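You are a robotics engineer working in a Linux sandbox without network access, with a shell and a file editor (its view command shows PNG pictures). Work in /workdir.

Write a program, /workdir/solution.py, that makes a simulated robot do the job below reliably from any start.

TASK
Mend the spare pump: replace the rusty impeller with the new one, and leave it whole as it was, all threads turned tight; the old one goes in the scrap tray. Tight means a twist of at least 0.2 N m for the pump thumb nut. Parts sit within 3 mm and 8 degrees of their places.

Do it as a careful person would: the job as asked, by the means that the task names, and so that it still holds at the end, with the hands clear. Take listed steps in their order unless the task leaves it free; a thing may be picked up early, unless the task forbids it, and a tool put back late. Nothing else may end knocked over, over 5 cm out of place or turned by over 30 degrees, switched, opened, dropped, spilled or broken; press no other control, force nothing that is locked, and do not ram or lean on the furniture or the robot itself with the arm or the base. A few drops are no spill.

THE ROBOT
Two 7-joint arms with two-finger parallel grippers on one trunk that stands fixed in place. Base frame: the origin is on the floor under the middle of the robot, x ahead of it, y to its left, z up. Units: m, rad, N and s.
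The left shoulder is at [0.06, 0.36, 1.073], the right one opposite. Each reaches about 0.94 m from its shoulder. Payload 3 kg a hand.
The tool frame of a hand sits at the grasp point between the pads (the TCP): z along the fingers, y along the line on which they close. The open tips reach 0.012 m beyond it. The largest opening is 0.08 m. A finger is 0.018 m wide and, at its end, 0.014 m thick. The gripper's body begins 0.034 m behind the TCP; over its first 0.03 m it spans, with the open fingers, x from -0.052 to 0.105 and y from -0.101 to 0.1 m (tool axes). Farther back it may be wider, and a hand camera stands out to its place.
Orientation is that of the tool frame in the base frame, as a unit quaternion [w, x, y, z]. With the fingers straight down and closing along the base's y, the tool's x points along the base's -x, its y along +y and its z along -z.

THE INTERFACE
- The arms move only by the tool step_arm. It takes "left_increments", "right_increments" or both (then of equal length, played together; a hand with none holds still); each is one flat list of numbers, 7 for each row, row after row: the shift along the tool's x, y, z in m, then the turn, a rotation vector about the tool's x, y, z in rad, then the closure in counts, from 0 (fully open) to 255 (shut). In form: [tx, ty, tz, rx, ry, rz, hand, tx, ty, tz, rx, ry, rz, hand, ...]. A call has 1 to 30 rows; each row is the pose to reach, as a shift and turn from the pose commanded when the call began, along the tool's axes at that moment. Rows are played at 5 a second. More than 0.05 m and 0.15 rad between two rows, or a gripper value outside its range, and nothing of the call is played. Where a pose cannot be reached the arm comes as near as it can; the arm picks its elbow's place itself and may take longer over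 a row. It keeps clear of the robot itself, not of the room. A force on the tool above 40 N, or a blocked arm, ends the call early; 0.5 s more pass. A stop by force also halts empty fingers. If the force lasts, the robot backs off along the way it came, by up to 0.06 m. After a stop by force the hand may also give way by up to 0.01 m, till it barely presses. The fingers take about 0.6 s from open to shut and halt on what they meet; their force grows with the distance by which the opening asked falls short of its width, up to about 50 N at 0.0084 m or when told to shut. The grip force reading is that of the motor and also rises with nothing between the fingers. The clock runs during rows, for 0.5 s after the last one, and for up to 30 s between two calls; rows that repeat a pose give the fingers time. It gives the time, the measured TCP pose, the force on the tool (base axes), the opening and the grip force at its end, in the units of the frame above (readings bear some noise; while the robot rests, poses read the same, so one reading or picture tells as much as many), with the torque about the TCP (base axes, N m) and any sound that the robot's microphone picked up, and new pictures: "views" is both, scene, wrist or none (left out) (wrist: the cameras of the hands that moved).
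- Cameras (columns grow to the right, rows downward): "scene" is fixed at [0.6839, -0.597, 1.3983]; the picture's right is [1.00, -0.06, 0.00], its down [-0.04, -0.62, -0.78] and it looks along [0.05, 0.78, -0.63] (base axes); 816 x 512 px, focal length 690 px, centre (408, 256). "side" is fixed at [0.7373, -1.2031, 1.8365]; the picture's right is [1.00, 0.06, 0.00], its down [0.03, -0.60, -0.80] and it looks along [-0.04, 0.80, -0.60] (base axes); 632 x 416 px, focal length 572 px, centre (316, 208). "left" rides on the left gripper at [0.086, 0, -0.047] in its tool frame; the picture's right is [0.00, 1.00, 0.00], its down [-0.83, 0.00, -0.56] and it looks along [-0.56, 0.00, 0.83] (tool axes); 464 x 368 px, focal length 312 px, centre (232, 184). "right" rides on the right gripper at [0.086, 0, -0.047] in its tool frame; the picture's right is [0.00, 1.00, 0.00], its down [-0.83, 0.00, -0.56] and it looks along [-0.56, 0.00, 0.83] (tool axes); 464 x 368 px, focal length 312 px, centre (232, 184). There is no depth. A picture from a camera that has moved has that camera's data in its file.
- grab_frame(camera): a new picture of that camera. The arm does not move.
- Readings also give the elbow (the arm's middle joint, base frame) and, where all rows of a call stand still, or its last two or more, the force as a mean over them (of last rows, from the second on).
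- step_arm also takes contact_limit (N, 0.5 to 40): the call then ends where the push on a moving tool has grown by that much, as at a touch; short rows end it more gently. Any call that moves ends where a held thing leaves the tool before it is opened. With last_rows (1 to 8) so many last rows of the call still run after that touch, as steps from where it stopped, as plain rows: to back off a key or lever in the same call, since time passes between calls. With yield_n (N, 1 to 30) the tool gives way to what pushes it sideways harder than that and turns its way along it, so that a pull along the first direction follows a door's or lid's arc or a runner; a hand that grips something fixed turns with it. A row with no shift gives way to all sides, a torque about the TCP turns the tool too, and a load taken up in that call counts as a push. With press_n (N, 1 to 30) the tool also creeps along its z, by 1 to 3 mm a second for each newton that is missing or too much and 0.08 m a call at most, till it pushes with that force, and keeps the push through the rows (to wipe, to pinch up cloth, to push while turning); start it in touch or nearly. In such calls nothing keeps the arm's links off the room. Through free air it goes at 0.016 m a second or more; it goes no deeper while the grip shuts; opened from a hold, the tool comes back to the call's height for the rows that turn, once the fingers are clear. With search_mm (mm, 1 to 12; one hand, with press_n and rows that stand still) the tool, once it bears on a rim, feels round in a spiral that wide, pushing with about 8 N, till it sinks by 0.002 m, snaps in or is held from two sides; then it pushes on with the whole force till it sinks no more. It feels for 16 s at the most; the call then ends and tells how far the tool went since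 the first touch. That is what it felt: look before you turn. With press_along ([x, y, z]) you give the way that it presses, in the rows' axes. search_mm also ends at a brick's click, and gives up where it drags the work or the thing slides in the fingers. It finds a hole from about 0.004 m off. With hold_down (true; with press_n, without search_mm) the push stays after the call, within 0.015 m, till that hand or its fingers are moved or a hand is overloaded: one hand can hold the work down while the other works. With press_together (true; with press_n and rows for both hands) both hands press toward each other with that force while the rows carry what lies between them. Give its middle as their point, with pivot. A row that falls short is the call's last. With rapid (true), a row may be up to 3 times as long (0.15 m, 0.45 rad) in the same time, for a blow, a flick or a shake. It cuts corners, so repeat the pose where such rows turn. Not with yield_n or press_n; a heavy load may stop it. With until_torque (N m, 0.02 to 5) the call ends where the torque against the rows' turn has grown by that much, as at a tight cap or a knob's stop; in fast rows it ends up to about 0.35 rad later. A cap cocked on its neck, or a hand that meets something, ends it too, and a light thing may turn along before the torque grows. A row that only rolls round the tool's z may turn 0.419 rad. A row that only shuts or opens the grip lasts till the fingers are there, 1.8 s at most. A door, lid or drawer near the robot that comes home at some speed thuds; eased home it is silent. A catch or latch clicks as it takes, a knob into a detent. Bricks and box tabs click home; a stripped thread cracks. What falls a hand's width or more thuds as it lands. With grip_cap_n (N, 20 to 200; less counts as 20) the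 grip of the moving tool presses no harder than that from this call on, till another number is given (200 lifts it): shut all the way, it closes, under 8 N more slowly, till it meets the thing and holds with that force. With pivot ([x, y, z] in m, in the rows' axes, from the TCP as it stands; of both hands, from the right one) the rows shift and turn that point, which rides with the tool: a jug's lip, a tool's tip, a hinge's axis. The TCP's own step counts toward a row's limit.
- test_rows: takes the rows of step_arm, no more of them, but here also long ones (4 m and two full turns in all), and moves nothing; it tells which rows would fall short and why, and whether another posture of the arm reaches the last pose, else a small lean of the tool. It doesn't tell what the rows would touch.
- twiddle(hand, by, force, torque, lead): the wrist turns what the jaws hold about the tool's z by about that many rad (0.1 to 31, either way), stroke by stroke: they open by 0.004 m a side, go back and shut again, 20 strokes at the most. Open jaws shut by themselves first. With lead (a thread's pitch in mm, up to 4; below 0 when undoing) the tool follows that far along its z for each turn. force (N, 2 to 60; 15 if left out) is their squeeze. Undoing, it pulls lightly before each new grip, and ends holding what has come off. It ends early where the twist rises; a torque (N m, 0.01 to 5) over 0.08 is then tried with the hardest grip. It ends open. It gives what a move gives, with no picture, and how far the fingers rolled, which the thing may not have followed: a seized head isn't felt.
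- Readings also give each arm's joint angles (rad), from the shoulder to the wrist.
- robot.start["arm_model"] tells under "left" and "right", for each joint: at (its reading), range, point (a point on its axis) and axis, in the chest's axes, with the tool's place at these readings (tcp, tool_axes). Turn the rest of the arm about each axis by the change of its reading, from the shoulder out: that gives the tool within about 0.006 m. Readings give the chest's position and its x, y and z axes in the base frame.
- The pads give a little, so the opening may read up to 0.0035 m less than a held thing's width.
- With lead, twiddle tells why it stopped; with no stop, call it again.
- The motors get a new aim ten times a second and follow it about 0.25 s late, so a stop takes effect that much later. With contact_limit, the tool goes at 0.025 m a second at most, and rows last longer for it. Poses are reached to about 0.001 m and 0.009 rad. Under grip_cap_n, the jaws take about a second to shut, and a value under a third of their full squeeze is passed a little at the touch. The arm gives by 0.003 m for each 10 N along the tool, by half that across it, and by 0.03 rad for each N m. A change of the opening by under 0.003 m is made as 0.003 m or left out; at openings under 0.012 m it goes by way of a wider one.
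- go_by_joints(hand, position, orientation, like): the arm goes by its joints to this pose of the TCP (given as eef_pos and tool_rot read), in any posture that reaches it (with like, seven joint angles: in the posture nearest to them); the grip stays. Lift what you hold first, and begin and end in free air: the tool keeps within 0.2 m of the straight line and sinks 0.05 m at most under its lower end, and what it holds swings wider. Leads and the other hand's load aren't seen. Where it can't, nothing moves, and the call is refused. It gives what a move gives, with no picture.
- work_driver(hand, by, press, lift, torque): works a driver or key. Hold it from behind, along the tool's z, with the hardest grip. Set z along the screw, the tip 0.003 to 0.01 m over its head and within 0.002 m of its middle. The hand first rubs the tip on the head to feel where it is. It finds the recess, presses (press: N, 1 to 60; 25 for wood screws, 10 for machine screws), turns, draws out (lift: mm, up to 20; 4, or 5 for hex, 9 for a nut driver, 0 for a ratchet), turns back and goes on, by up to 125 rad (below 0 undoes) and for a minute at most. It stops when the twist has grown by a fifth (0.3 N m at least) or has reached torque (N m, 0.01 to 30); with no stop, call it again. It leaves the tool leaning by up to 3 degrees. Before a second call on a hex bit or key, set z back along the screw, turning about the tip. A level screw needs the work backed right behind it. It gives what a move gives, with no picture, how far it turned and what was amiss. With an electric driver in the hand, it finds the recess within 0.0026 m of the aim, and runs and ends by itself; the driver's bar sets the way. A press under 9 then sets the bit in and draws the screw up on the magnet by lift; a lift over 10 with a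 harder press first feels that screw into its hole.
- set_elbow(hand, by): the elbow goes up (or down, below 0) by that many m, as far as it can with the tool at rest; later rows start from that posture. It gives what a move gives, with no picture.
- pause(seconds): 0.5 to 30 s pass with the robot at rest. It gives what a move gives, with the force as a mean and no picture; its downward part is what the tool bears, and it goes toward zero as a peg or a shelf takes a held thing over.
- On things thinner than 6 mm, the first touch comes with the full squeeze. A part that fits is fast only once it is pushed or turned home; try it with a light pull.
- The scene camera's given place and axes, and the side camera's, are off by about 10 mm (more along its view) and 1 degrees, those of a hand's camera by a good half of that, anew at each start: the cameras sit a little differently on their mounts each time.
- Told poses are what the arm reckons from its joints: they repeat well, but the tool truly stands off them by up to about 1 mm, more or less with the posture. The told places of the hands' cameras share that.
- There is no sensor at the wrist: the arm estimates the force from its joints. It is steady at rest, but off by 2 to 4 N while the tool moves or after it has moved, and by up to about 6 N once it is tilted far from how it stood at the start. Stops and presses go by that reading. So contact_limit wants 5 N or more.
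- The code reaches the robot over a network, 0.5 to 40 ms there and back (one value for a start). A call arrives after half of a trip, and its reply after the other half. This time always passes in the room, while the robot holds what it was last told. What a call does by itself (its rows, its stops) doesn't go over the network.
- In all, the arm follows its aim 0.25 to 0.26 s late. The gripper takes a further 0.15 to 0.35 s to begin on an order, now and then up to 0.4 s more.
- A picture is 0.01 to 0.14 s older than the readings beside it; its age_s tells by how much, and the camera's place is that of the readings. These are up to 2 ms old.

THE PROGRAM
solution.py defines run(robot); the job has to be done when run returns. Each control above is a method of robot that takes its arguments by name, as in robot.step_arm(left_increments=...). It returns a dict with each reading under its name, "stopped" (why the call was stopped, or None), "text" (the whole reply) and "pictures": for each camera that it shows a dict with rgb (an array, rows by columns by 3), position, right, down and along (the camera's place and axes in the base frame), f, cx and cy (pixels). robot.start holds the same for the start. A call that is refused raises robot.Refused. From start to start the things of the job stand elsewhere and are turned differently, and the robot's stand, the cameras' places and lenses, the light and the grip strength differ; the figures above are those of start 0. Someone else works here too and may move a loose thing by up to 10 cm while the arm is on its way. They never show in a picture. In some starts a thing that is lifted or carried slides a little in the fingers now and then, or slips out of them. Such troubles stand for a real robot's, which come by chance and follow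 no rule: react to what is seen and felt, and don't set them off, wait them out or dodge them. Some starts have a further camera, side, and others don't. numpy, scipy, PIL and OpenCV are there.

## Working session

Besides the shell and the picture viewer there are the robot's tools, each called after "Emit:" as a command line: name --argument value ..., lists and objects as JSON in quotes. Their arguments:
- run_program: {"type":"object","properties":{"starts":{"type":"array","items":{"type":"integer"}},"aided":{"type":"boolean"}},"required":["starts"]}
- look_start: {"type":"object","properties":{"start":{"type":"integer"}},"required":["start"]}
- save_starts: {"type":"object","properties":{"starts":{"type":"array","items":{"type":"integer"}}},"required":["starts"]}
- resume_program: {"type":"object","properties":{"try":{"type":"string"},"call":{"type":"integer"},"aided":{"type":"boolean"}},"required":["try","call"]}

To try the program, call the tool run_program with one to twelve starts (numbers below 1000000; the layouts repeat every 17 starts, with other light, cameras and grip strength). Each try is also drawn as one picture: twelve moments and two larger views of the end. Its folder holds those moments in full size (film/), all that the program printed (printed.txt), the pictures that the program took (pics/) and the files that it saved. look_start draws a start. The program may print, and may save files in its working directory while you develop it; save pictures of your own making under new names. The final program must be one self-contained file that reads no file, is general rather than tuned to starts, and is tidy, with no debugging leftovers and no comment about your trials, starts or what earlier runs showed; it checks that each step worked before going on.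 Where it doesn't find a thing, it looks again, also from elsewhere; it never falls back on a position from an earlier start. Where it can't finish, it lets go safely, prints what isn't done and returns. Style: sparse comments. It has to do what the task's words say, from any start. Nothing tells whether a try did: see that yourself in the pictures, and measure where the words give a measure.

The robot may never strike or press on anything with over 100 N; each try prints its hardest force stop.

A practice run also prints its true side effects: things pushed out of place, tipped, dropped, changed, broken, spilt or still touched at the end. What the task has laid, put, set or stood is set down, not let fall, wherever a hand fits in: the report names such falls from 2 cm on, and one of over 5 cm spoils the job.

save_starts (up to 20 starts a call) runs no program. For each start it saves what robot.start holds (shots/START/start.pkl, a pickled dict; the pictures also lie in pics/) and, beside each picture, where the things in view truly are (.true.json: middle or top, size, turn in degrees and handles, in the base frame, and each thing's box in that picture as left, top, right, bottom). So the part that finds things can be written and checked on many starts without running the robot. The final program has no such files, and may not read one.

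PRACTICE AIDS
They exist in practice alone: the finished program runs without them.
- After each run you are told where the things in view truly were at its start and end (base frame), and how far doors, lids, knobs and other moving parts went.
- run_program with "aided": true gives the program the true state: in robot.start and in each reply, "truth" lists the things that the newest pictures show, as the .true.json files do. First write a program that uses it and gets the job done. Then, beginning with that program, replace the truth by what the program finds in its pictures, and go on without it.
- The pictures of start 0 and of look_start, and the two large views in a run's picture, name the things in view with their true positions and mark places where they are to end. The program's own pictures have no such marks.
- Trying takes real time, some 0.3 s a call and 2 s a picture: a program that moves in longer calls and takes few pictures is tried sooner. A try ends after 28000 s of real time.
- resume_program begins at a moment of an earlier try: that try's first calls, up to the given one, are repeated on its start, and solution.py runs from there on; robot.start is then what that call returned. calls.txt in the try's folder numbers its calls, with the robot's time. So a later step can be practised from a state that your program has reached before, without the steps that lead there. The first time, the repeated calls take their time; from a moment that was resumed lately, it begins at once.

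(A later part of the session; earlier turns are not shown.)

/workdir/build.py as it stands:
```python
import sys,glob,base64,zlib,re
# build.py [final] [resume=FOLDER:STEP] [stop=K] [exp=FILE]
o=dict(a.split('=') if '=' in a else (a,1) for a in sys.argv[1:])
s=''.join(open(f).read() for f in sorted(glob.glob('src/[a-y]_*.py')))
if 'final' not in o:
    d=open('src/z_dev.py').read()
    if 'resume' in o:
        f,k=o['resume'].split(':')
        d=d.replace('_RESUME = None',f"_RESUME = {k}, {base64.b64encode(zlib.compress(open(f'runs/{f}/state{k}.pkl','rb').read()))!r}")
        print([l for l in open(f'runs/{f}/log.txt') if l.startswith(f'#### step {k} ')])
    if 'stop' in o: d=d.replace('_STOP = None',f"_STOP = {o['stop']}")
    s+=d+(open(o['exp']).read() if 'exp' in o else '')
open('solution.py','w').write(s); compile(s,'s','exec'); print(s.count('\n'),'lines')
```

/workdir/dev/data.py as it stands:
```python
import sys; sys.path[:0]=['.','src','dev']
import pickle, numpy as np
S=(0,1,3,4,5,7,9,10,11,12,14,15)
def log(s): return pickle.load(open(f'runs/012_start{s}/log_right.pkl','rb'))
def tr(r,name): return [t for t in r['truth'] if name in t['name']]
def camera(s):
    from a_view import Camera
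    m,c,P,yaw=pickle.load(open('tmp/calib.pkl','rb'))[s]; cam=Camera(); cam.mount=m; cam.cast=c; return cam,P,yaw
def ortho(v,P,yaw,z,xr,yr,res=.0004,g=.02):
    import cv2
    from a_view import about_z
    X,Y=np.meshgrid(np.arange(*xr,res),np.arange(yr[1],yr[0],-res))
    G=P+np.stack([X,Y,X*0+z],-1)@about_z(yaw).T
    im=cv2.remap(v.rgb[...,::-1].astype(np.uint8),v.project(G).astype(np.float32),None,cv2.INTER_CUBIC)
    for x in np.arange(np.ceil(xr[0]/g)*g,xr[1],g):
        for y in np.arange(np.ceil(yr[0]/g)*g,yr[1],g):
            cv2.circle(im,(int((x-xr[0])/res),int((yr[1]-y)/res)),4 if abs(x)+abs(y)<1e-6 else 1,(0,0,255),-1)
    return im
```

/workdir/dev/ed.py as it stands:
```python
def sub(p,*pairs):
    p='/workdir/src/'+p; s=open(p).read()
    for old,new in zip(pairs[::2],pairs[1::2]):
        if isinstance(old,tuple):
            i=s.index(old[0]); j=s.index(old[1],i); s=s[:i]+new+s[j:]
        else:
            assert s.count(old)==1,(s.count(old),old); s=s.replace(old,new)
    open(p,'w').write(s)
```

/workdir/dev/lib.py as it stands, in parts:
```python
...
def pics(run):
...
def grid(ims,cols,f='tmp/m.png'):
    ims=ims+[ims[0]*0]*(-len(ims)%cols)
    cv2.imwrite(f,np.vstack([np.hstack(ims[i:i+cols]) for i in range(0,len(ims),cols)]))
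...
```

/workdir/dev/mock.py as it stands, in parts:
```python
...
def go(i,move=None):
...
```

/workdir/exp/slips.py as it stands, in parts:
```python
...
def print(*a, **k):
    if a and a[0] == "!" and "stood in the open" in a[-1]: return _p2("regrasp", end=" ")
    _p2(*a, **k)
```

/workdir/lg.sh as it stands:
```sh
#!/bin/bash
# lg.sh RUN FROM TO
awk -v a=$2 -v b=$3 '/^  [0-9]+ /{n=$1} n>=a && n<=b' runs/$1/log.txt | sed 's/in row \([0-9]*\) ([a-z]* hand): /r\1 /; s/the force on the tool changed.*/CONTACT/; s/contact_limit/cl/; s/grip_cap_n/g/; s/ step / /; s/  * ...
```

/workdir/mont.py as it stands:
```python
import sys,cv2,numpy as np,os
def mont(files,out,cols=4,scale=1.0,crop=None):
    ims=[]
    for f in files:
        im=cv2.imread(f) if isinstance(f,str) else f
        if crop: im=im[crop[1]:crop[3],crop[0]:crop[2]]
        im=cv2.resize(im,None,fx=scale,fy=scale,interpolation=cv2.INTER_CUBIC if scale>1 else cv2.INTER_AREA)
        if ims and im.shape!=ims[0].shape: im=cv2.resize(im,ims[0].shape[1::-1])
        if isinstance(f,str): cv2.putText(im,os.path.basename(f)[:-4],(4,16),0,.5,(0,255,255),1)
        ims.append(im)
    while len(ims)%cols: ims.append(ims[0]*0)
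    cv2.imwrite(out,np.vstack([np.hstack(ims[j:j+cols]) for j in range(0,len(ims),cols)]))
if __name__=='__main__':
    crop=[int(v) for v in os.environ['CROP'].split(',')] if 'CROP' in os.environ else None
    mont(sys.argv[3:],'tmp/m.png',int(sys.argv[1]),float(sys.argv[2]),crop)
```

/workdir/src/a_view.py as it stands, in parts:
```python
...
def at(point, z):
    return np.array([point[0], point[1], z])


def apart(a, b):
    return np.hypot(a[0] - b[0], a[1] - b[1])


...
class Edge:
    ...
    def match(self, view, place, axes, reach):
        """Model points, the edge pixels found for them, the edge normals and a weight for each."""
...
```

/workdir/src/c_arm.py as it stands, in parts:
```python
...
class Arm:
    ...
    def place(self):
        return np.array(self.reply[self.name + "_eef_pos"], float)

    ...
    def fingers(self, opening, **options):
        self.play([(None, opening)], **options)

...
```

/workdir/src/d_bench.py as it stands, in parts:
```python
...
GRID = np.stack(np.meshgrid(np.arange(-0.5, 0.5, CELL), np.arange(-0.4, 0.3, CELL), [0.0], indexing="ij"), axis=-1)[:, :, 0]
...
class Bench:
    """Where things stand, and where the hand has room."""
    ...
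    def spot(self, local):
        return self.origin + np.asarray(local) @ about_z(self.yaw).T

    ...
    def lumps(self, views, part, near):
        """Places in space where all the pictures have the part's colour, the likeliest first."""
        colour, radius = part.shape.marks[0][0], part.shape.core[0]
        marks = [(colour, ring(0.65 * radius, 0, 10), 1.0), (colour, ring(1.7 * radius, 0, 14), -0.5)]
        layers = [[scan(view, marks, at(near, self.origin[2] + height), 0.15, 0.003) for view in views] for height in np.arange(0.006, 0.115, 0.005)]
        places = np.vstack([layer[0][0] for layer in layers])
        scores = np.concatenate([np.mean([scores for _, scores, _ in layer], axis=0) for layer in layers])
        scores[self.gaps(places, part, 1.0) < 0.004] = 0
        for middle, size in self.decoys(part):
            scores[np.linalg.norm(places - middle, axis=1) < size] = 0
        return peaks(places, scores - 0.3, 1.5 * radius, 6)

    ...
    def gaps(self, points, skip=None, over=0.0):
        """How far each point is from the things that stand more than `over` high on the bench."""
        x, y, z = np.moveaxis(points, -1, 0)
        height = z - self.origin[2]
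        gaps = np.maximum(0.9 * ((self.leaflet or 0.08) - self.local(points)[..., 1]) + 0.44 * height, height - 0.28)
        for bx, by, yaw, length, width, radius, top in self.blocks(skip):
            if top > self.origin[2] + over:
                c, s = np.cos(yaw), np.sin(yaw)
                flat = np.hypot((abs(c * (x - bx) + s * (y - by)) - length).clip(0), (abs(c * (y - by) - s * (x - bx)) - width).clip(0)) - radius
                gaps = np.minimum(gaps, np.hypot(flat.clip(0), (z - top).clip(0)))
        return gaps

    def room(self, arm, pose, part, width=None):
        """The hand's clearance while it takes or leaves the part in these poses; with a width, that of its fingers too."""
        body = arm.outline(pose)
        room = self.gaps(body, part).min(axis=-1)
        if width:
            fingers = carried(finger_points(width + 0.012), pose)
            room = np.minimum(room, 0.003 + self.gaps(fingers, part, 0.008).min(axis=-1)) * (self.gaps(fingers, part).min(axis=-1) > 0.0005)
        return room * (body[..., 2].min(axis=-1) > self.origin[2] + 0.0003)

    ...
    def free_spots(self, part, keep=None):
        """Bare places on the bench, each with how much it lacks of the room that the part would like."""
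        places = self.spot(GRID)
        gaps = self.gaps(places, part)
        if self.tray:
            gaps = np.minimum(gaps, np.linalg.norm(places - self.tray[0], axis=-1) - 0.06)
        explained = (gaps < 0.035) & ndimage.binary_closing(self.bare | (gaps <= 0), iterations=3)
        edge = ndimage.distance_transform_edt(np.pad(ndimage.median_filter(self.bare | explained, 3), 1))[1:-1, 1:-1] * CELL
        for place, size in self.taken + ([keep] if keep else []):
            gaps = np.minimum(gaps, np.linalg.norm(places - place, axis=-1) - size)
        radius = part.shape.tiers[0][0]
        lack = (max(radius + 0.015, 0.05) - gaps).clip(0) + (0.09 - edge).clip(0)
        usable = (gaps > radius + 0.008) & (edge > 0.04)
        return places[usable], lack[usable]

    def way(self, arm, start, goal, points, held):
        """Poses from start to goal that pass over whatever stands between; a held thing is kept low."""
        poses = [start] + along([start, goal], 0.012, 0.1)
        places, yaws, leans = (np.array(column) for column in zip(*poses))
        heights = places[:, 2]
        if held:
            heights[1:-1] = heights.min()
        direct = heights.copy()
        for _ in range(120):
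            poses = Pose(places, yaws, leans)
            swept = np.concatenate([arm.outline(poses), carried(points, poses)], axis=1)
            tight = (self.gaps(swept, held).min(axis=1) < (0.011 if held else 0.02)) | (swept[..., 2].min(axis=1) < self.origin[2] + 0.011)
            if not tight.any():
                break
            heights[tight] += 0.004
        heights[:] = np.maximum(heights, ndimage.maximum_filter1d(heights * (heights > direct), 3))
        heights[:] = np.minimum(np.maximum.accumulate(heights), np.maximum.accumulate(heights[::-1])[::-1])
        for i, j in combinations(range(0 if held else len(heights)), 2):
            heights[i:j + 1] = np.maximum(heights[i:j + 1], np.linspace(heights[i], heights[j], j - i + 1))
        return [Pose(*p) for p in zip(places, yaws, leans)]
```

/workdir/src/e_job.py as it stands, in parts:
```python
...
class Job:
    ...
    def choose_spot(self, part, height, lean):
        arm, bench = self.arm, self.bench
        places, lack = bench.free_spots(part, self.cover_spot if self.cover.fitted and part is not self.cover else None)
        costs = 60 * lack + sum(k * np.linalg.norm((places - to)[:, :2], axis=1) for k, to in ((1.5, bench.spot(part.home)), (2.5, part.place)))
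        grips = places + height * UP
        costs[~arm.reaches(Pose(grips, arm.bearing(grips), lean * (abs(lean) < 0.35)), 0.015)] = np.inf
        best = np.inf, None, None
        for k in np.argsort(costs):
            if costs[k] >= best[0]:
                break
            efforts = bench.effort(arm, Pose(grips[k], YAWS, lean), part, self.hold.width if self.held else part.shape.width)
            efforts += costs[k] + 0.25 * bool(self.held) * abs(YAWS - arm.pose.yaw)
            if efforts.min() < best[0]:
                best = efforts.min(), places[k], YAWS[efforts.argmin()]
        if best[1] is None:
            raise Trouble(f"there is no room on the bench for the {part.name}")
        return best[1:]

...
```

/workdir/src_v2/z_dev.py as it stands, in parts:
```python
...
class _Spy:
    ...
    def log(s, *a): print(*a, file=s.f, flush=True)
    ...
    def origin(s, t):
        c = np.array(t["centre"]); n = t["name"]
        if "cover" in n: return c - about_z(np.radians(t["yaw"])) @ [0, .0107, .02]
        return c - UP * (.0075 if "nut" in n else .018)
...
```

```bash
cd /workdir && python3 - <<'E'
import sys; sys.path[:0]=['dev']
from ed import sub
sub('d_bench.py',
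'''            room = np.minimum(room, 0.003 + self.gaps(fingers, part, 0.008).min(axis=-1)) * (self.gaps(fingers, part).min(axis=-1) > 0.0005)
''','''            room = np.minimum(room, 0.003 + self.gaps(fingers, part, fingers[..., 2].min() + 0.001).min(axis=-1))
''',
'''        """How far each point is from the things that stand more than `over` high on the bench."""''','''        """How far each point is from the leaflet and from the things that reach above the height `over`."""''',
"            if top > self.origin[2] + over:","            if top > over:",
"self.gaps(places, part, 1.0)","self.gaps(places, part, np.inf)",
'''    def way(self, arm''','''    def crossing(self, part, start, goals):
        """How much of the straight way to each goal leads over other things."""
        ways = at(start, self.origin[2]) - goals
        over = self.gaps(goals + np.linspace(0, 1, 40)[:, None, None] * ways, part) < 0.012
        return over.mean(axis=0) * np.linalg.norm(ways, axis=1)

    def way(self, arm''')
sub('e_job.py',
'''        costs = 60 * lack + sum(k * np.linalg.norm((places - to)[:, :2], axis=1) for k, to in ((1.5, bench.spot(part.home)), (2.5, part.place)))
''','''        costs = 60 * lack
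        for weight, end in ((1.5, bench.spot(part.home)), (2.5, part.place)):
            costs += weight * (apart(places.T, end) + 3 * bench.crossing(part, end, places))
''')
E
cat >> dev/mock.py <<'E'
E
sed -i 's/for i in range(17): go(i)/for i in range(int(sys.argv[1]),17,2): go(i)/' dev/mock.py
(python3 dev/mock.py 0 > tmp/a.txt & python3 dev/mock.py 1 > tmp/b.txt; wait); sort -n tmp/a.txt tmp/b.txt | sed 's/-\?0\.00 / /g'
python3 - <<'E'
import sys; sys.path[:0]=['dev']
from lib import *
import mock
W=Bench.way
def w(s,arm,a,b,p,held):
    r=W(s,arm,a,b,p,held)
    if held: print(held.name,round((a.place[2]-.74-held.shape.grip)*1000),[round((q.place[2]-.74-held.shape.grip)*1000) for q in r],round((b.place[2]-.74-held.shape.grip)*1000),round(np.degrees(b.yaw-a.yaw)))
    return r
Bench.way=w; mock.go(3)
E
```

```text
0|536s 219c 28p lf0.178|l 292 (-0.15,-0.16)|l 292 (-0.19,-0.11)|l 292 (-0.16,0.11)|l 0 (0.00,-0.15)|l|r|r|l|l|l
1|528s 216c 28p lf0.160|r 292 (0.14,-0.05)|r 292 (-0.21,-0.15)|r 292 (0.17,-0.12)|r 0 (0.01,-0.15)|r|r|r|r|r|r
2|528s 216c 28p lf0.157|r 292 (0.14,-0.05)|r 292 (-0.21,-0.14)|r 292 (-0.07,0.11)|r 0 (-0.08,-0.15)|r|r|r|r|r|r
3|529s 216c 28p lf0.118|r 292 (0.18,-0.00)|r 292 (-0.13,-0.14)|r 292 (0.21,-0.08)|r 0 (0.00,-0.14)|r|r|r|r|r|r
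4|528s 216c 28p lf0.136|r 292 (0.18,-0.08)|r 292 (-0.21,-0.15)|r 292 (0.14,-0.03)|r 0 (0.01,-0.15)|r|r|r|r|r|r
5|577s 284c 28p lf0.103|r 292 (0.19,-0.05)|r 292 (-0.13,-0.15)|r 90 (0.12,-0.07)|r 0 (-0.00,-0.14)|l|r|r|r|r|r
6|561s 266c 28p lf0.109|r 292 (0.18,-0.08)|r 292 (-0.19,-0.14)|r 105 (0.14,-0.03)|r 0 (0.02,-0.14)|r|r|r|r|r|r
7|532s 216c 28p lf0.130|r 292 (0.13,-0.14)|r 292 (-0.13,-0.15)|r 292 (0.20,-0.13)|r 0 (-0.00,-0.15)|r|r|r|r|r|r
8|563s 256c 28p lf0.112|r 292 (0.18,-0.08)|r 292 (-0.13,-0.14)|r 120 (0.14,-0.03)|r 0 (-0.00,-0.14)|r|r0.08|r|r|r|r
9|571s 270c 28p lf0.133|r 292 (0.21,-0.13)|r 292 (-0.19,-0.13)|r0.24 98 (0.13,-0.04)|r 0 (-0.06,-0.15)|r|r|r|r0.24|r|r
10|567s 258c 28p lf0.112|r 292 (0.17,-0.10)|r 292 (-0.13,-0.15)|r 120 (0.13,-0.15)|r 0 (0.00,-0.15)|r|r|r|r|r|r
11|568s 268c 28p lf0.106|l 292 (-0.11,-0.15)|l 292 (-0.16,-0.11)|l 105 (0.11,-0.04)|l 0 (-0.00,-0.15)|l|r|r|r|r|r
12|528s 216c 28p lf0.127|r 292 (0.18,-0.08)|r 292 (-0.14,-0.14)|r 292 (0.19,0.03)|r 0 (-0.01,-0.14)|r|r|r|r|r|r
13|529s 216c 28p lf0.139|r 292 (0.14,-0.05)|r 292 (-0.13,-0.15)|r 292 (0.17,-0.12)|r 0 (0.00,-0.15)|r|r|r|r|r|r
14|564s 278c 28p lf0.103|r 292 (0.17,-0.10)|r 292 (-0.16,-0.15)|r0.24 90 (0.13,-0.04)|r 0 (-0.03,-0.15)|r|r|r|r0.24|r|r
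15|577s 288c 28p lf0.097|r 292 (0.14,-0.05)|r 292 (-0.13,-0.14)|r0.08 90 (0.21,-0.06)|r 0 (0.00,-0.14)|r|r|r|r|r|r
16|528s 216c 28p lf0.148|r 292 (0.14,-0.05)|r 292 (-0.13,-0.14)|r 292 (-0.10,0.10)|r 0 (0.00,-0.15)|r|r|r|r|r|r
79.098641872406
96.56737971305847
thumb nut 1 87 [91, 91, 90, 90, 82, 66, 66, 66, 66, 62, 58, 26, 22, 22] 22 -45
thumb nut 2 87 [94, 94, 94, 86, 66, 22, 22, 22, 22, 22, 22, 22, 22, 22] 22 0
thumb nut 3 87 [94, 94, 94, 90, 90, 74, 74, 74, 70, 70, 70, 66, 62, 54, 54, 26, 26, 26, 22, 22, 22, 22, 22] 22 -23
cover 84 [92, 92, 92, 94, 94, 94, 90, 90, 90, 90, 66, 66, 66, 22] 22 0
rusty impeller 84 [84, 90, 90, 90, 90, 90, 90, 90, 70, 70, 70, 70, 70, 70, 70, 70, 70, 66, 54, 54, 54, 54, 54] 54 -7
new impeller 15 [15, 19, 19, 63, 91, 91, 91, 91, 91, 91, 91, 91, 91, 91, 83] 66 -45
cover 15 [19, 63, 63, 63, 91, 91, 91, 91, 91, 91, 91, 91, 91, 91, 91] 91 0
thumb nut 3 15 [15, 15, 19, 19, 19, 19, 19, 27, 27, 63, 67, 67, 67, 71, 71, 75, 75, 75, 87, 87, 91, 91, 91] 91 0
thumb nut 2 15 [15, 15, 15, 15, 15, 15, 23, 31, 31, 31, 67, 87, 91, 91, 91] 91 0
thumb nut 1 15 [15, 15, 15, 23, 35, 39, 43, 47, 83, 87, 87, 91, 91, 91] 91 0
3|529s 216c 28p lf0.118|r-0.00 292 (0.18,-0.00)|r-0.00 292 (-0.13,-0.14)|r-0.00 292 (0.21,-0.08)|r0.00 0 (0.00,-0.14)|r|r|r|r|r|r
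```

```bash
cd /workdir && python3 - <<'E'
import sys; sys.path[:0]=['dev']
from ed import sub
sub('d_bench.py',
'''        lack = (max(radius + 0.015, 0.05) - gaps).clip(0) + (0.09 - edge).clip(0)
''','''        lack = (max(radius + 0.015, 0.05) - gaps).clip(0) + (0.09 - edge).clip(0) + 0.3 * GRID[..., 1].clip(0)
        lack += 0.2 * part.askew * (0.17 - edge).clip(0)
''')
E
python3 build.py; ./lg.sh 020_start1 376 381 220
```

```text
1526 lines
 376 t657.4 r n1 g=200 [0.7152 -0.1998 0.7986] e [0.3 0.1 -0.1] y45 l0.75 F [-0.7, 2.2, 1.5] w 0.0357 
= grip True [(0.8, [-1.5, -1.2, -1.1])]
 377 t658.7 r n4 [0.7146 -0.1997 0.8142] e [-0.3 0.2 0.5] y45 l0.75 F [-0.9, 3.3, 0.2] w 0.0357 T[3. 5. -17.2] y-44.0 t62 
> put_aside cover
 378 t660.1 r n12 [0.715 -0.2045 0.8356] e [10.4 68.6 40.3] y45 l-0.33 F [-1.8, 2.9, 1.4] w 0.0 T[10. 6.4 -54.6] y-41.0 t65 r4 the held thing left the tool
 379 t661.7 r n5 [0.7151 -0.2047 0.8354] e [0.1 -0.2 -0.2] y45 l0.69 F [-0.7, 2.8, 1.9] w 0.0 T[9.9 6.6 -54.4] y-41.0 t65 
 380 t663.0 r n1 [0.7151 -0.2048 0.8355] e [0.1 -0.3 -0.1] y45 l0.69 F [-0.7, 2.8, 1.8] w 0.0473 
! put_aside Lost('the cover slipped from the fingers')
> find cover
 381 t666.0 r n10 [0.7054 -0.1679 0.9052] e [-0.3 -0.2 -0.3] y-67 l0.00 F [-0.8, -0.6, 0.2] w 0.08 
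```

Emit:
run_program --starts '[34,35,36,37,38,39,40,41,42,43,44,45]' --aided true

```text
start 34: the program ran to its end; ended at 753 s after 360 calls; force stops 0; side effects: none; picture: runs/021_start34/film.png
truly, at the start (base frame, m): new impeller middle [0.777, -0.11, 0.758], turned -174.0 degrees; clear pump cover middle [0.74, 0.047, 0.812], turned -45.0 degrees; pump thumb nut middle [0.773, 0.08, 0.809], turned -45.0 degrees; pump thumb nut middle [0.676, 0.054, 0.809], turned -45.0 degrees; pump thumb nut middle [0.747, -0.017, 0.809], turned -45.0 degrees; rusty impeller middle [0.732, 0.039, 0.791], turned -45.0 degrees; scrap top [0.566, 0.24, 0.744], turned -45.0 degrees; scrap tray middle [0.566, 0.24, 0.755], turned -45.0 degrees
truly, at the end (base frame, m): new impeller middle [0.732, 0.039, 0.791], turned -45.0 degrees; clear pump cover middle [0.74, 0.046, 0.812], turned -45.0 degrees; pump thumb nut middle [0.773, 0.08, 0.809], turned 76.0 degrees; pump thumb nut middle [0.676, 0.054, 0.809], turned 117.0 degrees; pump thumb nut middle [0.747, -0.017, 0.809], turned 105.0 degrees; rusty impeller middle [0.568, 0.24, 0.762], turned -45.0 degrees; scrap top [0.566, 0.24, 0.744], turned -45.0 degrees
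0 1 2 3 4 5 no: 179 is_seated new impeller
! 187 seat Misfit('the new impeller does not sit right')
no: 205 is_seated new impeller
! 213 seat Misfit('the new impeller does not sit right')
slid 222 new impeller [0.2 0.  2.1]
6 7 8 9 10

start 35: the program ran to its end; ended at 663 s after 300 calls; force stops 0; side effects: none; picture: runs/021_start35/film.png
truly, at the start (base frame, m): new impeller middle [0.56, -0.119, 0.758], turned -129.0 degrees; clear pump cover middle [0.74, -0.095, 0.812], turned -45.0 degrees; pump thumb nut middle [0.773, -0.062, 0.809], turned -45.0 degrees; pump thumb nut middle [0.676, -0.088, 0.809], turned -45.0 degrees; pump thumb nut middle [0.747, -0.159, 0.809], turned -45.0 degrees; rusty impeller middle [0.732, -0.103, 0.791], turned -45.0 degrees; scrap top [0.566, 0.099, 0.744], turned -45.0 degrees; leaflet middle [0.855, 0.139, 0.873], turned -46.0 degrees; scrap tray middle [0.566, 0.099, 0.755], turned -45.0 degrees
truly, at the end (base frame, m): new impeller middle [0.731, -0.102, 0.791], turned -105.0 degrees; clear pump cover middle [0.74, -0.096, 0.812], turned -45.0 degrees; pump thumb nut middle [0.773, -0.062, 0.809], turned 97.0 degrees; pump thumb nut middle [0.676, -0.088, 0.809], turned 85.0 degrees; pump thumb nut middle [0.747, -0.159, 0.809], turned 24.0 degrees; rusty impeller middle [0.563, 0.096, 0.762], turned -52.0 degrees; scrap top [0.566, 0.1, 0.744], turned -45.0 degrees
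0 1 2 3 4 5 6 7 8 9 10

start 36: the program ran to its end; ended at 663 s after 300 calls; force stops 0; side effects: none; picture: runs/021_start36/film.png
truly, at the start (base frame, m): new impeller middle [0.596, -0.216, 0.758], turned -163.0 degrees; clear pump cover middle [0.669, -0.095, 0.812], turned -45.0 degrees; pump thumb nut middle [0.702, -0.062, 0.809], turned -45.0 degrees; pump thumb nut middle [0.605, -0.088, 0.809], turned -45.0 degrees; pump thumb nut middle [0.676, -0.159, 0.809], turned -45.0 degrees; rusty impeller middle [0.661, -0.103, 0.791], turned -45.0 degrees; scrap top [0.495, 0.099, 0.744], turned -45.0 degrees; scrap tray middle [0.495, 0.099, 0.755], turned -45.0 degrees; leaflet middle [0.796, 0.118, 0.873], turned -44.0 degrees
truly, at the end (base frame, m): new impeller middle [0.661, -0.103, 0.791], turned -165.0 degrees; clear pump cover middle [0.669, -0.096, 0.812], turned -45.0 degrees; pump thumb nut middle [0.702, -0.062, 0.809], turned 86.0 degrees; pump thumb nut middle [0.605, -0.088, 0.809], turned 115.0 degrees; pump thumb nut middle [0.676, -0.159, 0.809], turned 95.0 degrees; rusty impeller middle [0.491, 0.096, 0.762], turned -60.0 degrees; scrap top [0.495, 0.099, 0.744], turned -45.0 degrees
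0 1 2 3 4 5 6 7 8 9 10

start 37: the program ran to its end; ended at 744 s after 355 calls; force stops 0; side effects: none; picture: runs/021_start37/film.png
truly, at the start (base frame, m): new impeller middle [0.726, -0.286, 0.758], turned 115.0 degrees; clear pump cover middle [0.704, -0.13, 0.812], turned -45.0 degrees; pump thumb nut middle [0.737, -0.097, 0.809], turned -45.0 degrees; pump thumb nut middle [0.64, -0.123, 0.809], turned -45.0 degrees; pump thumb nut middle [0.711, -0.194, 0.809], turned -45.0 degrees; rusty impeller middle [0.696, -0.138, 0.791], turned -45.0 degrees; scrap top [0.53, 0.064, 0.744], turned -45.0 degrees; scrap tray middle [0.53, 0.064, 0.755], turned -45.0 degrees
truly, at the end (base frame, m): new impeller middle [0.696, -0.138, 0.791], turned 75.0 degrees; clear pump cover middle [0.704, -0.13, 0.812], turned -45.0 degrees; pump thumb nut middle [0.737, -0.097, 0.809], turned 19.0 degrees; pump thumb nut middle [0.64, -0.123, 0.809], turned 100.0 degrees; pump thumb nut middle [0.711, -0.194, 0.809], turned 66.0 degrees; rusty impeller middle [0.528, 0.061, 0.762], turned -52.0 degrees; scrap top [0.53, 0.064, 0.744], turned -45.0 degrees
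0 1 2 3 4 5 6 7 8 9 10

start 38: the program ran to its end; ended at 645 s after 295 calls; force stops 0; side effects: none; picture: runs/021_start38/film.png
truly, at the start (base frame, m): new impeller middle [0.484, -0.047, 0.758], turned 18.0 degrees; clear pump cover middle [0.669, -0.024, 0.812], turned -45.0 degrees; pump thumb nut middle [0.702, 0.009, 0.809], turned -45.0 degrees; pump thumb nut middle [0.605, -0.017, 0.809], turned -45.0 degrees; pump thumb nut middle [0.676, -0.088, 0.809], turned -45.0 degrees; rusty impeller middle [0.661, -0.032, 0.791], turned -45.0 degrees; scrap top [0.495, 0.17, 0.744], turned -45.0 degrees; leaflet middle [0.818, 0.146, 0.873], turned -51.0 degrees; scrap tray middle [0.495, 0.17, 0.755], turned -45.0 degrees
truly, at the end (base frame, m): new impeller middle [0.661, -0.032, 0.791], turned 15.0 degrees; clear pump cover middle [0.669, -0.025, 0.812], turned -45.0 degrees; pump thumb nut middle [0.702, 0.009, 0.809], turned 17.0 degrees; pump thumb nut middle [0.605, -0.017, 0.809], turned 75.0 degrees; pump thumb nut middle [0.676, -0.088, 0.809], turned 101.0 degrees; rusty impeller middle [0.493, 0.167, 0.762], turned -68.0 degrees; scrap top [0.495, 0.17, 0.744], turned -45.0 degrees
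0 1 2 3 4 5 6 7 8 9 10

start 39: the program ran to its end; ended at 742 s after 370 calls; force stops 0; side effects: none; picture: runs/021_start39/film.png
truly, at the start (base frame, m): new impeller middle [0.674, -0.25, 0.758], turned 63.0 degrees; clear pump cover middle [0.656, -0.09, 0.812], turned -90.0 degrees; pump thumb nut middle [0.703, -0.09, 0.809], turned -90.0 degrees; pump thumb nut middle [0.616, -0.04, 0.809], turned -90.0 degrees; pump thumb nut middle [0.616, -0.14, 0.809], turned -90.0 degrees; rusty impeller middle [0.645, -0.09, 0.791], turned -90.0 degrees; scrap top [0.67, 0.17, 0.744], turned -90.0 degrees; scrap tray middle [0.67, 0.17, 0.755], turned -90.0 degrees; steel top platen middle [0.56, -0.56, 0.77], turned -90.0 degrees; leaflet middle [0.846, -0.018, 0.873], turned -88.0 degrees; blue end cap middle [0.69, -0.545, 0.752], turned -90.0 degrees
truly, at the end (base frame, m): new impeller middle [0.645, -0.09, 0.791], turned 32.0 degrees; clear pump cover middle [0.655, -0.09, 0.812], turned -90.0 degrees; pump thumb nut middle [0.703, -0.09, 0.809], turned -55.0 degrees; pump thumb nut middle [0.616, -0.04, 0.809], turned 69.0 degrees; pump thumb nut middle [0.616, -0.14, 0.809], turned 79.0 degrees; rusty impeller middle [0.667, 0.168, 0.762], turned -90.0 degrees; scrap top [0.67, 0.17, 0.744], turned -90.0 degrees; steel top platen middle [0.56, -0.56, 0.77], turned -90.0 degrees; orange core sleeve middle [0.55, -0.66, 0.792], turned -90.0 degrees
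0 ! 70 put_aside Lost('the thumb nut 1 slipped from the fingers')
1 2 3 4 5 6 7 8 9 10

start 40: the program ran to its end; ended at 757 s after 376 calls; force stops 0; side effects: none; picture: runs/021_start40/film.png
truly, at the start (base frame, m): new impeller middle [0.49, -0.065, 0.758], turned -80.0 degrees; clear pump cover middle [0.669, -0.024, 0.812], turned -45.0 degrees; pump thumb nut middle [0.702, 0.009, 0.809], turned -45.0 degrees; pump thumb nut middle [0.605, -0.017, 0.809], turned -45.0 degrees; pump thumb nut middle [0.676, -0.088, 0.809], turned -45.0 degrees; rusty impeller middle [0.661, -0.032, 0.791], turned -45.0 degrees; scrap top [0.495, 0.17, 0.744], turned -45.0 degrees; leaflet middle [0.802, 0.119, 0.873], turned -47.0 degrees; scrap tray middle [0.495, 0.17, 0.755], turned -45.0 degrees
truly, at the end (base frame, m): new impeller middle [0.661, -0.032, 0.791], turned -105.0 degrees; clear pump cover middle [0.669, -0.024, 0.812], turned -46.0 degrees; pump thumb nut middle [0.702, 0.009, 0.809], turned -3.0 degrees; pump thumb nut middle [0.605, -0.017, 0.809], turned 76.0 degrees; pump thumb nut middle [0.676, -0.088, 0.809], turned 98.0 degrees; rusty impeller middle [0.494, 0.166, 0.762], turned -68.0 degrees; scrap top [0.495, 0.17, 0.744], turned -45.0 degrees
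0 1 2 3 4 5 6 7 ! 225 insert Lost('the thumb nut 3 slipped from the fingers')
8 slid 314 thumb nut 2 [1.2 0.  2.5]
9 10

start 41: the program ran to its end; ended at 733 s after 358 calls; force stops 0; side effects: none; picture: runs/021_start41/film.png
truly, at the start (base frame, m): new impeller middle [0.794, -0.301, 0.758], turned 132.0 degrees; clear pump cover middle [0.704, -0.13, 0.812], turned -45.0 degrees; pump thumb nut middle [0.737, -0.097, 0.809], turned -45.0 degrees; pump thumb nut middle [0.64, -0.123, 0.809], turned -45.0 degrees; pump thumb nut middle [0.711, -0.194, 0.809], turned -45.0 degrees; rusty impeller middle [0.696, -0.138, 0.791], turned -45.0 degrees; scrap top [0.53, 0.064, 0.744], turned -45.0 degrees; scrap tray middle [0.53, 0.064, 0.755], turned -45.0 degrees
truly, at the end (base frame, m): new impeller middle [0.697, -0.138, 0.791], turned 135.0 degrees; clear pump cover middle [0.704, -0.131, 0.812], turned -45.0 degrees; pump thumb nut middle [0.737, -0.097, 0.809], turned 82.0 degrees; pump thumb nut middle [0.64, -0.123, 0.809], turned 109.0 degrees; pump thumb nut middle [0.711, -0.194, 0.809], turned 105.0 degrees; rusty impeller middle [0.527, 0.06, 0.762], turned -49.0 degrees; scrap top [0.531, 0.064, 0.744], turned -45.0 degrees
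0 ! 70 put_aside Lost('the thumb nut 1 slipped from the fingers')
1 slid 103 thumb nut 2 [1.8 0.  2.5]
2 3 4 ! 156 lift_out Lost('the rusty impeller slipped from the fingers')
5 6 7 ! 224 insert Lost('the thumb nut 3 slipped from the fingers')
8 ! 278 insert Lost('the thumb nut 2 slipped from the fingers')
9 10

start 42: the program ran to its end; ended at 733 s after 361 calls; force stops 0; side effects: none; picture: runs/021_start42/film.png
truly, at the start (base frame, m): new impeller middle [0.85, -0.252, 0.758], turned -105.0 degrees; clear pump cover middle [0.704, -0.06, 0.812], turned -45.0 degrees; pump thumb nut middle [0.738, -0.026, 0.809], turned -45.0 degrees; pump thumb nut middle [0.64, -0.052, 0.809], turned -45.0 degrees; pump thumb nut middle [0.711, -0.123, 0.809], turned -45.0 degrees; rusty impeller middle [0.696, -0.067, 0.791], turned -45.0 degrees; scrap top [0.53, 0.134, 0.744], turned -45.0 degrees; leaflet middle [0.754, 0.156, 0.873], turned -45.0 degrees; scrap tray middle [0.53, 0.134, 0.755], turned -45.0 degrees
truly, at the end (base frame, m): new impeller middle [0.697, -0.067, 0.791], turned -105.0 degrees; clear pump cover middle [0.704, -0.059, 0.812], turned -45.0 degrees; pump thumb nut middle [0.738, -0.026, 0.809], turned 80.0 degrees; pump thumb nut middle [0.64, -0.052, 0.809], turned 112.0 degrees; pump thumb nut middle [0.711, -0.123, 0.809], turned 14.0 degrees; rusty impeller middle [0.529, 0.131, 0.762], turned -68.0 degrees; scrap top [0.53, 0.134, 0.744], turned -45.0 degrees
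0 1 2 3 4 5 6 7 8 9 10

start 43: the program ran to its end; ended at 729 s after 358 calls; force stops 0; side effects: none; picture: runs/021_start43/film.png
truly, at the start (base frame, m): new impeller middle [0.767, -0.24, 0.758], turned -114.0 degrees; clear pump cover middle [0.775, -0.06, 0.812], turned -45.0 degrees; pump thumb nut middle [0.808, -0.026, 0.809], turned -45.0 degrees; pump thumb nut middle [0.711, -0.052, 0.809], turned -45.0 degrees; pump thumb nut middle [0.782, -0.123, 0.809], turned -45.0 degrees; rusty impeller middle [0.767, -0.067, 0.791], turned -45.0 degrees; scrap top [0.601, 0.134, 0.744], turned -45.0 degrees; scrap tray middle [0.601, 0.134, 0.755], turned -45.0 degrees; leaflet middle [0.879, 0.143, 0.873], turned -35.0 degrees
truly, at the end (base frame, m): new impeller middle [0.767, -0.067, 0.791], turned -105.0 degrees; clear pump cover middle [0.775, -0.061, 0.812], turned -45.0 degrees; pump thumb nut middle [0.808, -0.026, 0.809], turned -26.0 degrees; pump thumb nut middle [0.711, -0.052, 0.809], turned 116.0 degrees; pump thumb nut middle [0.782, -0.123, 0.809], turned 86.0 degrees; rusty impeller middle [0.599, 0.13, 0.762], turned -60.0 degrees; scrap top [0.601, 0.134, 0.744], turned -45.0 degrees
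0 1 2 3 no: 167 set_down cover
slid 169 cover [-1.6  0.  -1.1]
4 5 6 7 8 9 10

start 44: the program ran to its end; ended at 735 s after 368 calls; force stops 0; side effects: none; picture: runs/021_start44/film.png
truly, at the start (base frame, m): new impeller middle [0.752, -0.222, 0.758], turned 109.0 degrees; clear pump cover middle [0.669, -0.095, 0.812], turned -45.0 degrees; pump thumb nut middle [0.702, -0.062, 0.809], turned -45.0 degrees; pump thumb nut middle [0.605, -0.088, 0.809], turned -45.0 degrees; pump thumb nut middle [0.676, -0.159, 0.809], turned -45.0 degrees; rusty impeller middle [0.661, -0.103, 0.791], turned -45.0 degrees; scrap top [0.495, 0.099, 0.744], turned -45.0 degrees; scrap tray middle [0.495, 0.099, 0.755], turned -45.0 degrees; leaflet middle [0.753, 0.09, 0.873], turned -46.0 degrees
truly, at the end (base frame, m): new impeller middle [0.661, -0.102, 0.791], turned -165.0 degrees; clear pump cover middle [0.669, -0.094, 0.812], turned -45.0 degrees; pump thumb nut middle [0.702, -0.062, 0.809], turned 2.0 degrees; pump thumb nut middle [0.605, -0.088, 0.809], turned 113.0 degrees; pump thumb nut middle [0.676, -0.159, 0.809], turned 98.0 degrees; rusty impeller middle [0.493, 0.096, 0.762], turned -61.0 degrees; scrap top [0.495, 0.099, 0.744], turned -45.0 degrees
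0 1 2 3 4 5 6 7 8 9 10

start 45: the program ran to its end; ended at 722 s after 349 calls; force stops 0; side effects: none; picture: runs/021_start45/film.png
truly, at the start (base frame, m): new impeller middle [0.754, -0.126, 0.758], turned -125.0 degrees; clear pump cover middle [0.634, 0.011, 0.812], turned -45.0 degrees; pump thumb nut middle [0.667, 0.044, 0.809], turned -45.0 degrees; pump thumb nut middle [0.57, 0.018, 0.809], turned -45.0 degrees; pump thumb nut middle [0.641, -0.053, 0.809], turned -45.0 degrees; rusty impeller middle [0.626, 0.003, 0.791], turned -45.0 degrees; scrap top [0.46, 0.205, 0.744], turned -45.0 degrees; scrap tray middle [0.46, 0.205, 0.755], turned -45.0 degrees
truly, at the end (base frame, m): new impeller middle [0.626, 0.003, 0.791], turned -45.0 degrees; clear pump cover middle [0.634, 0.011, 0.812], turned -45.0 degrees; pump thumb nut middle [0.667, 0.044, 0.809], turned -53.0 degrees; pump thumb nut middle [0.57, 0.018, 0.809], turned 115.0 degrees; pump thumb nut middle [0.641, -0.053, 0.809], turned 88.0 degrees; rusty impeller middle [0.456, 0.202, 0.762], turned -67.0 degrees; scrap top [0.46, 0.205, 0.744], turned -45.0 degrees
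0 1 2 3 4 5 6 7 8 9 10
```

```bash
cd /workdir; cp -r src src_v3; ./lg.sh 021_start34 160 230 250 | grep -E '^[=!]|cl=|g=|press' | cut -c1-230; echo; ./lg.sh 021_start43 160 174 230 | grep -v pic
```

```text
= see new impeller True [0.777 -0.1101 0.74] y6.1 t0 T[-0. 0.1 -0.] y-174.0 t0 [(0.64, [0.3, 0.2, 0.0])]
 164 t350.1 r n12 cl=6 [0.7774 -0.1107 0.7733] e [0.4 -0.6 0.3] y53 l0.00 F [0.5, -0.1, 2.0] w 0.0308 
= is_there True [(0.4, [0.1, 0.2, 0.1])]
 166 t351.3 r n1 g=200 [0.7774 -0.1107 0.7733] e [0.4 -0.6 0.3] y53 l0.00 F [0.6, 0.3, 1.2] w 0.0182 
= grip True [(0.4, [0.1, 0.2, 0.1])]
= hold [-0.4 -0. 33.3] lean-0.003 [(0.42, [0.4, 0.3, -0.6]), (0.44, [-1.8, -2.7, -0.4]), (0.44, [2.7, 3.3, -0.6]), (0.44, [0.4, 0.3, 3.2]), (0.19, [1.3, 1.6, 2.5])] 
= hold [-0.4 -0. 33.3] lean-0.003 [(0.44, [0.5, 0.6, -0.8]), (0.43, [-1.4, -2.7, -0.7]), (0.43, [2.0, 3.4, -0.6]), (0.45, [0.4, 0.6, 3.1]), (0.21, [0.8, 1.9, 2.7])] 
 172 t360.5 r n10 cl=6 [0.7317 0.0387 0.8064] e [0. 0.1 3.9] y61 l-0.00 F [0.4, 0.1, 0.9] w 0.0182 T[0.3 0.3 -33.4] y-165.0 t0 r10 CONTACT
= is_seated False [(0.27, [0.4, 0.2, -0.9])]
= circle 0.53 [0.7324 0.0387 0.7732] t1 T[-0.2 0.2 -0.2] y-165.0 t0
! seat Misfit('the new impeller does not sit right')
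= is_there True [(0.55, [-0.2, -0.1, -0.1])]
 191 t383.5 r n12 cl=6 [0.7327 0.0391 0.8063] e [0.3 0.4 0.1] y-15 l0.00 F [1.0, 0.1, 2.2] w 0.0312 
 192 t384.7 r n1 g=200 [0.7326 0.0389 0.8061] e [0.2 0.2 -0.1] y-15 l0.00 F [1.1, -1.1, 0.5] w 0.0186 
= grip True [(0.55, [-0.2, -0.1, -0.1])]
= hold [0.1 -0. 32.9] lean-0.001 [(0.35, [0.1, -0.0, -0.1]), (0.37, [-4.3, 1.2, 0.3]), (0.33, [3.6, -0.9, -0.2]), (0.34, [0.1, -0.0, 3.5]), (0.17, [1.7, -0.5, 0.6])] 
= hold [0.1 -0. 32.9] lean-0.001 [(0.38, [0.3, -0.2, -0.8]), (0.42, [-2.5, -2.8, -0.7]), (0.39, [2.2, 1.8, -0.1]), (0.4, [0.1, -0.3, 2.8]), (0.42, [-0.3, -0.7, 6.0])] 
 198 t394.3 r n10 cl=6 [0.7321 0.0392 0.8061] e [0.2 0.3 4.] y44 l-0.00 F [1.7, 0.8, 0.5] w 0.0186 T[-0.1 -1.2 -33.1] y-105.0 t0 r10 CONTACT
= is_seated False [(0.28, [-0.2, 0.1, 0.3])]
= circle 0.55 [0.7318 0.0384 0.7736] t1 T[0.3 -0.5 -0.6] y-105.0 t0
! seat Misfit('the new impeller does not sit right')
= is_there True [(0.52, [-0.3, 0.3, -0.1])]
 217 t416.7 r n12 cl=6 [0.7316 0.0385 0.8065] e [-0.2 0.1 -0.1] y-15 l0.00 F [-0.7, -0.8, 2.6] w 0.0308 
 218 t417.8 r n1 g=200 [0.7316 0.0387 0.8065] e [-0.2 0.3 -0.1] y-15 l0.00 F [-0.3, 0.2, 1.1] w 0.0186 
= grip True [(0.52, [-0.3, 0.3, -0.1])]
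= hold [-0.3 -0. 32.9] lean-0.003 [(0.33, [0.3, 0.0, -0.7]), (0.37, [-4.3, 1.3, -0.2]), (0.34, [4.0, -1.0, -0.7]), (0.33, [0.3, -0.1, 2.8]), (0.31, [-1.2, 0.2, 4.9])] 
= hold [-0.1 0. 35.] lean0.073 [(0.4, [0.5, 0.2, -1.2]), (0.43, [-2.2, -2.5, -1.2]), (0.37, [3.1, 2.8, -1.1]), (0.45, [-0.0, -0.3, 1.9]), (0.44, [-0.0, -0.3, 5.8])] SLID
 224 t427.4 r n10 cl=6 [0.73 0.0375 0.808] e [0. 0.6 3.9] y46 l0.07 F [2.4, 1.2, -1.1] w 0.0186 T[1. 0.5 -33.] y-44.0 t5 r10 CONTACT
= is_seated True [(0.55, [-0.6, -1.3, 0.2])]
= see cover True [0.6322 -0.0605 0.7399] y-45.1 t0 T[0.3 -0. 0.1] y-45.0 t0 [(0.74, [-0.0, 0.0, -0.0])]

 160 t332.5 r n12 cl=6 [0.7673 -0.0679 0.8217] e [0.1 -0.2 -0.6] y45 l0.00 F [0.2, 0.8, 0.0] w 0.0476 
 161 t333.7 r n1 g=200 [0.7672 -0.0679 0.8217] e [0. -0.2 -0.6] y45 l0.00 F [-0.4, 0.6, 2.5] w 0.0359 
= grip True [(0.88, [-1.1, 2.1, 0.4])]
 162 t336.0 r n9 [0.7682 -0.0681 0.8543] e [1. -0.4 -0.] y45 l0.00 F [0.2, -0.3, -1.5] w 0.0359 T[-0.8 -0.5 -29.3] y-45.0 t0 
> put_aside cover
 163 t339.4 r n13 [0.671 -0.1655 0.8036] e [3.3 0.7 11.9] y45 l-0.00 F [1.3, 2.0, 19.8] w 0.0359 T[0.4 -0.1 -28.6] y-45.0 t3 
= hold [-0.2 -0. 29.4] lean-0.005 [(0.41, [0.3, -0.2, 1.2]), (0.41, [-2.5, -3.0, 1.3]), (0.31, [2.4, 1.8, -1.8]), (0.3, [-0.3, -0.9, 2.0]), (0.1, [-0.9, -0.9, 0.1])] 
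> set_down cover
 165 t340.4 r n1 [0.6697 -0.1643 0.7995] e [2. 1.9 4.8] y45 l-0.00 F [1.5, 1.8, 27.5] w 0.0373 T[0.6 -0.1 -27.5] y-46.0 t7 
 166 t341.5 r n12 cl=6 [0.6709 -0.1639 0.8018] e [3.2 2.3 40.1] y45 l-0.00 F [-0.4, -0.2, 7.3] w 0.0361 T[0.1 -0.3 -27.8] y-48.0 t7 r3 CONTACT
 167 t342.8 r n4 [0.6695 -0.1643 0.8268] e [1.8 1.9 2.1] y45 l-0.00 F [1.3, 0.9, -2.3] w 0.0359 T[0.4 0.3 -27.8] y-49.0 t5 
= set_down False [(0.1, [-0.9, -0.9, 0.1])]
 168 t346.6 r n16 [0.5079 -0.0011 0.7916] e [2. 1.7 -0.1] y45 l-0.00 F [0.7, 0.1, -0.5] w 0.0357 T[0. 0.1 -28.6] y-49.0 t5 
= hold [-1.9 -0. 28.3] lean-0.116 [(0.42, [1.5, 0.9, 1.1]), (0.21, [-1.8, -2.1, -3.5]), (0.43, [4.3, 3.7, 1.1]), (0.39, [1.5, 0.8, 4.5]), (0.19, [-1.0, -1.1, 1.7])] SLID
 170 t347.7 r n2 [0.5061 -0.0019 0.7904] e [0.2 0.9 -0.2] y45 l-0.12 F [1.1, 1.3, -1.1] w 0.0357 T[-1.1 -1.3 -29.4] y-48.0 t1 
= hold [-1.9 -0. 28.3] lean-0.116 [(0.4, [0.4, -0.2, 0.4]), (0.41, [-2.4, -3.0, 0.4]), (0.3, [3.4, 2.8, 0.8]), (0.41, [0.4, -0.3, 4.1]), (0.07, [-0.6, -0.3, -1.8])] 
> set_down cover
 172 t350.3 r n11 cl=6 [0.5064 -0.0022 0.7699] e [0.5 0.6 9.3] y45 l-0.12 F [0.6, 2.2, 1.3] w 0.0357 T[-0.4 -1. -28.9] y-48.0 t1 r10 CONTACT
 173 t351.5 r n1 [0.5056 -0.0031 0.7699] e [-0.3 -0.5 -0.] y45 l-0.12 F [1.7, 2.7, 0.5] w 0.0476 
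 174 t352.8 r n4 [0.5057 -0.0028 0.8198] e [-0.2 -0.2 -0.1] y45 l-0.12 F [0.3, 0.9, -2.1] w 0.0476 
= set_down True [(0.07, [-0.6, -0.3, -1.8])]
```

```bash
cd /workdir && for s in 34 35 36 37 38 39 40 41 42 43 44 45; do python3 - $s <<'E'
import sys,re,numpy as np
last={}; out=[]; n=0
for l in open(f'runs/021_start{sys.argv[1]}/log.txt'):
    m=re.match(r'  (\d+) ',l)
    if m: n=int(m.group(1))
    m=re.match(r'= see (.*?) True \[(.*?)\]',l)
    if m:
        p=np.array(m.group(2).split(),float); k=m.group(1)
        if k in last and np.linalg.norm(p-last[k])>.004: out.append((n,k,((p-last[k])*1000).round()[:2].tolist()))
        last[k]=p
print(sys.argv[1],out)
E
done; python3 - <<'E'
import sys; sys.path[:0]=['dev']
from lib import *
P=pics('021_start34'); Q=pics('021_start43')
grid([cv2.imread(P[n]['file']) for n in (175,177,179,222)]+[cv2.imread(Q[n]['file']) for n in [k for k in Q if k<=164][-2:]],3)
E
```

```text
34 []
35 []
36 []
37 []
38 []
39 []
40 [(235, 'thumb nut 3', [-5.0, 15.0])]
41 [(234, 'thumb nut 3', [-1.0, 46.0]), (288, 'thumb nut 2', [17.0, 3.0])]
42 []
43 [(191, 'new impeller', [-57.0, 54.0])]
44 []
45 []
```

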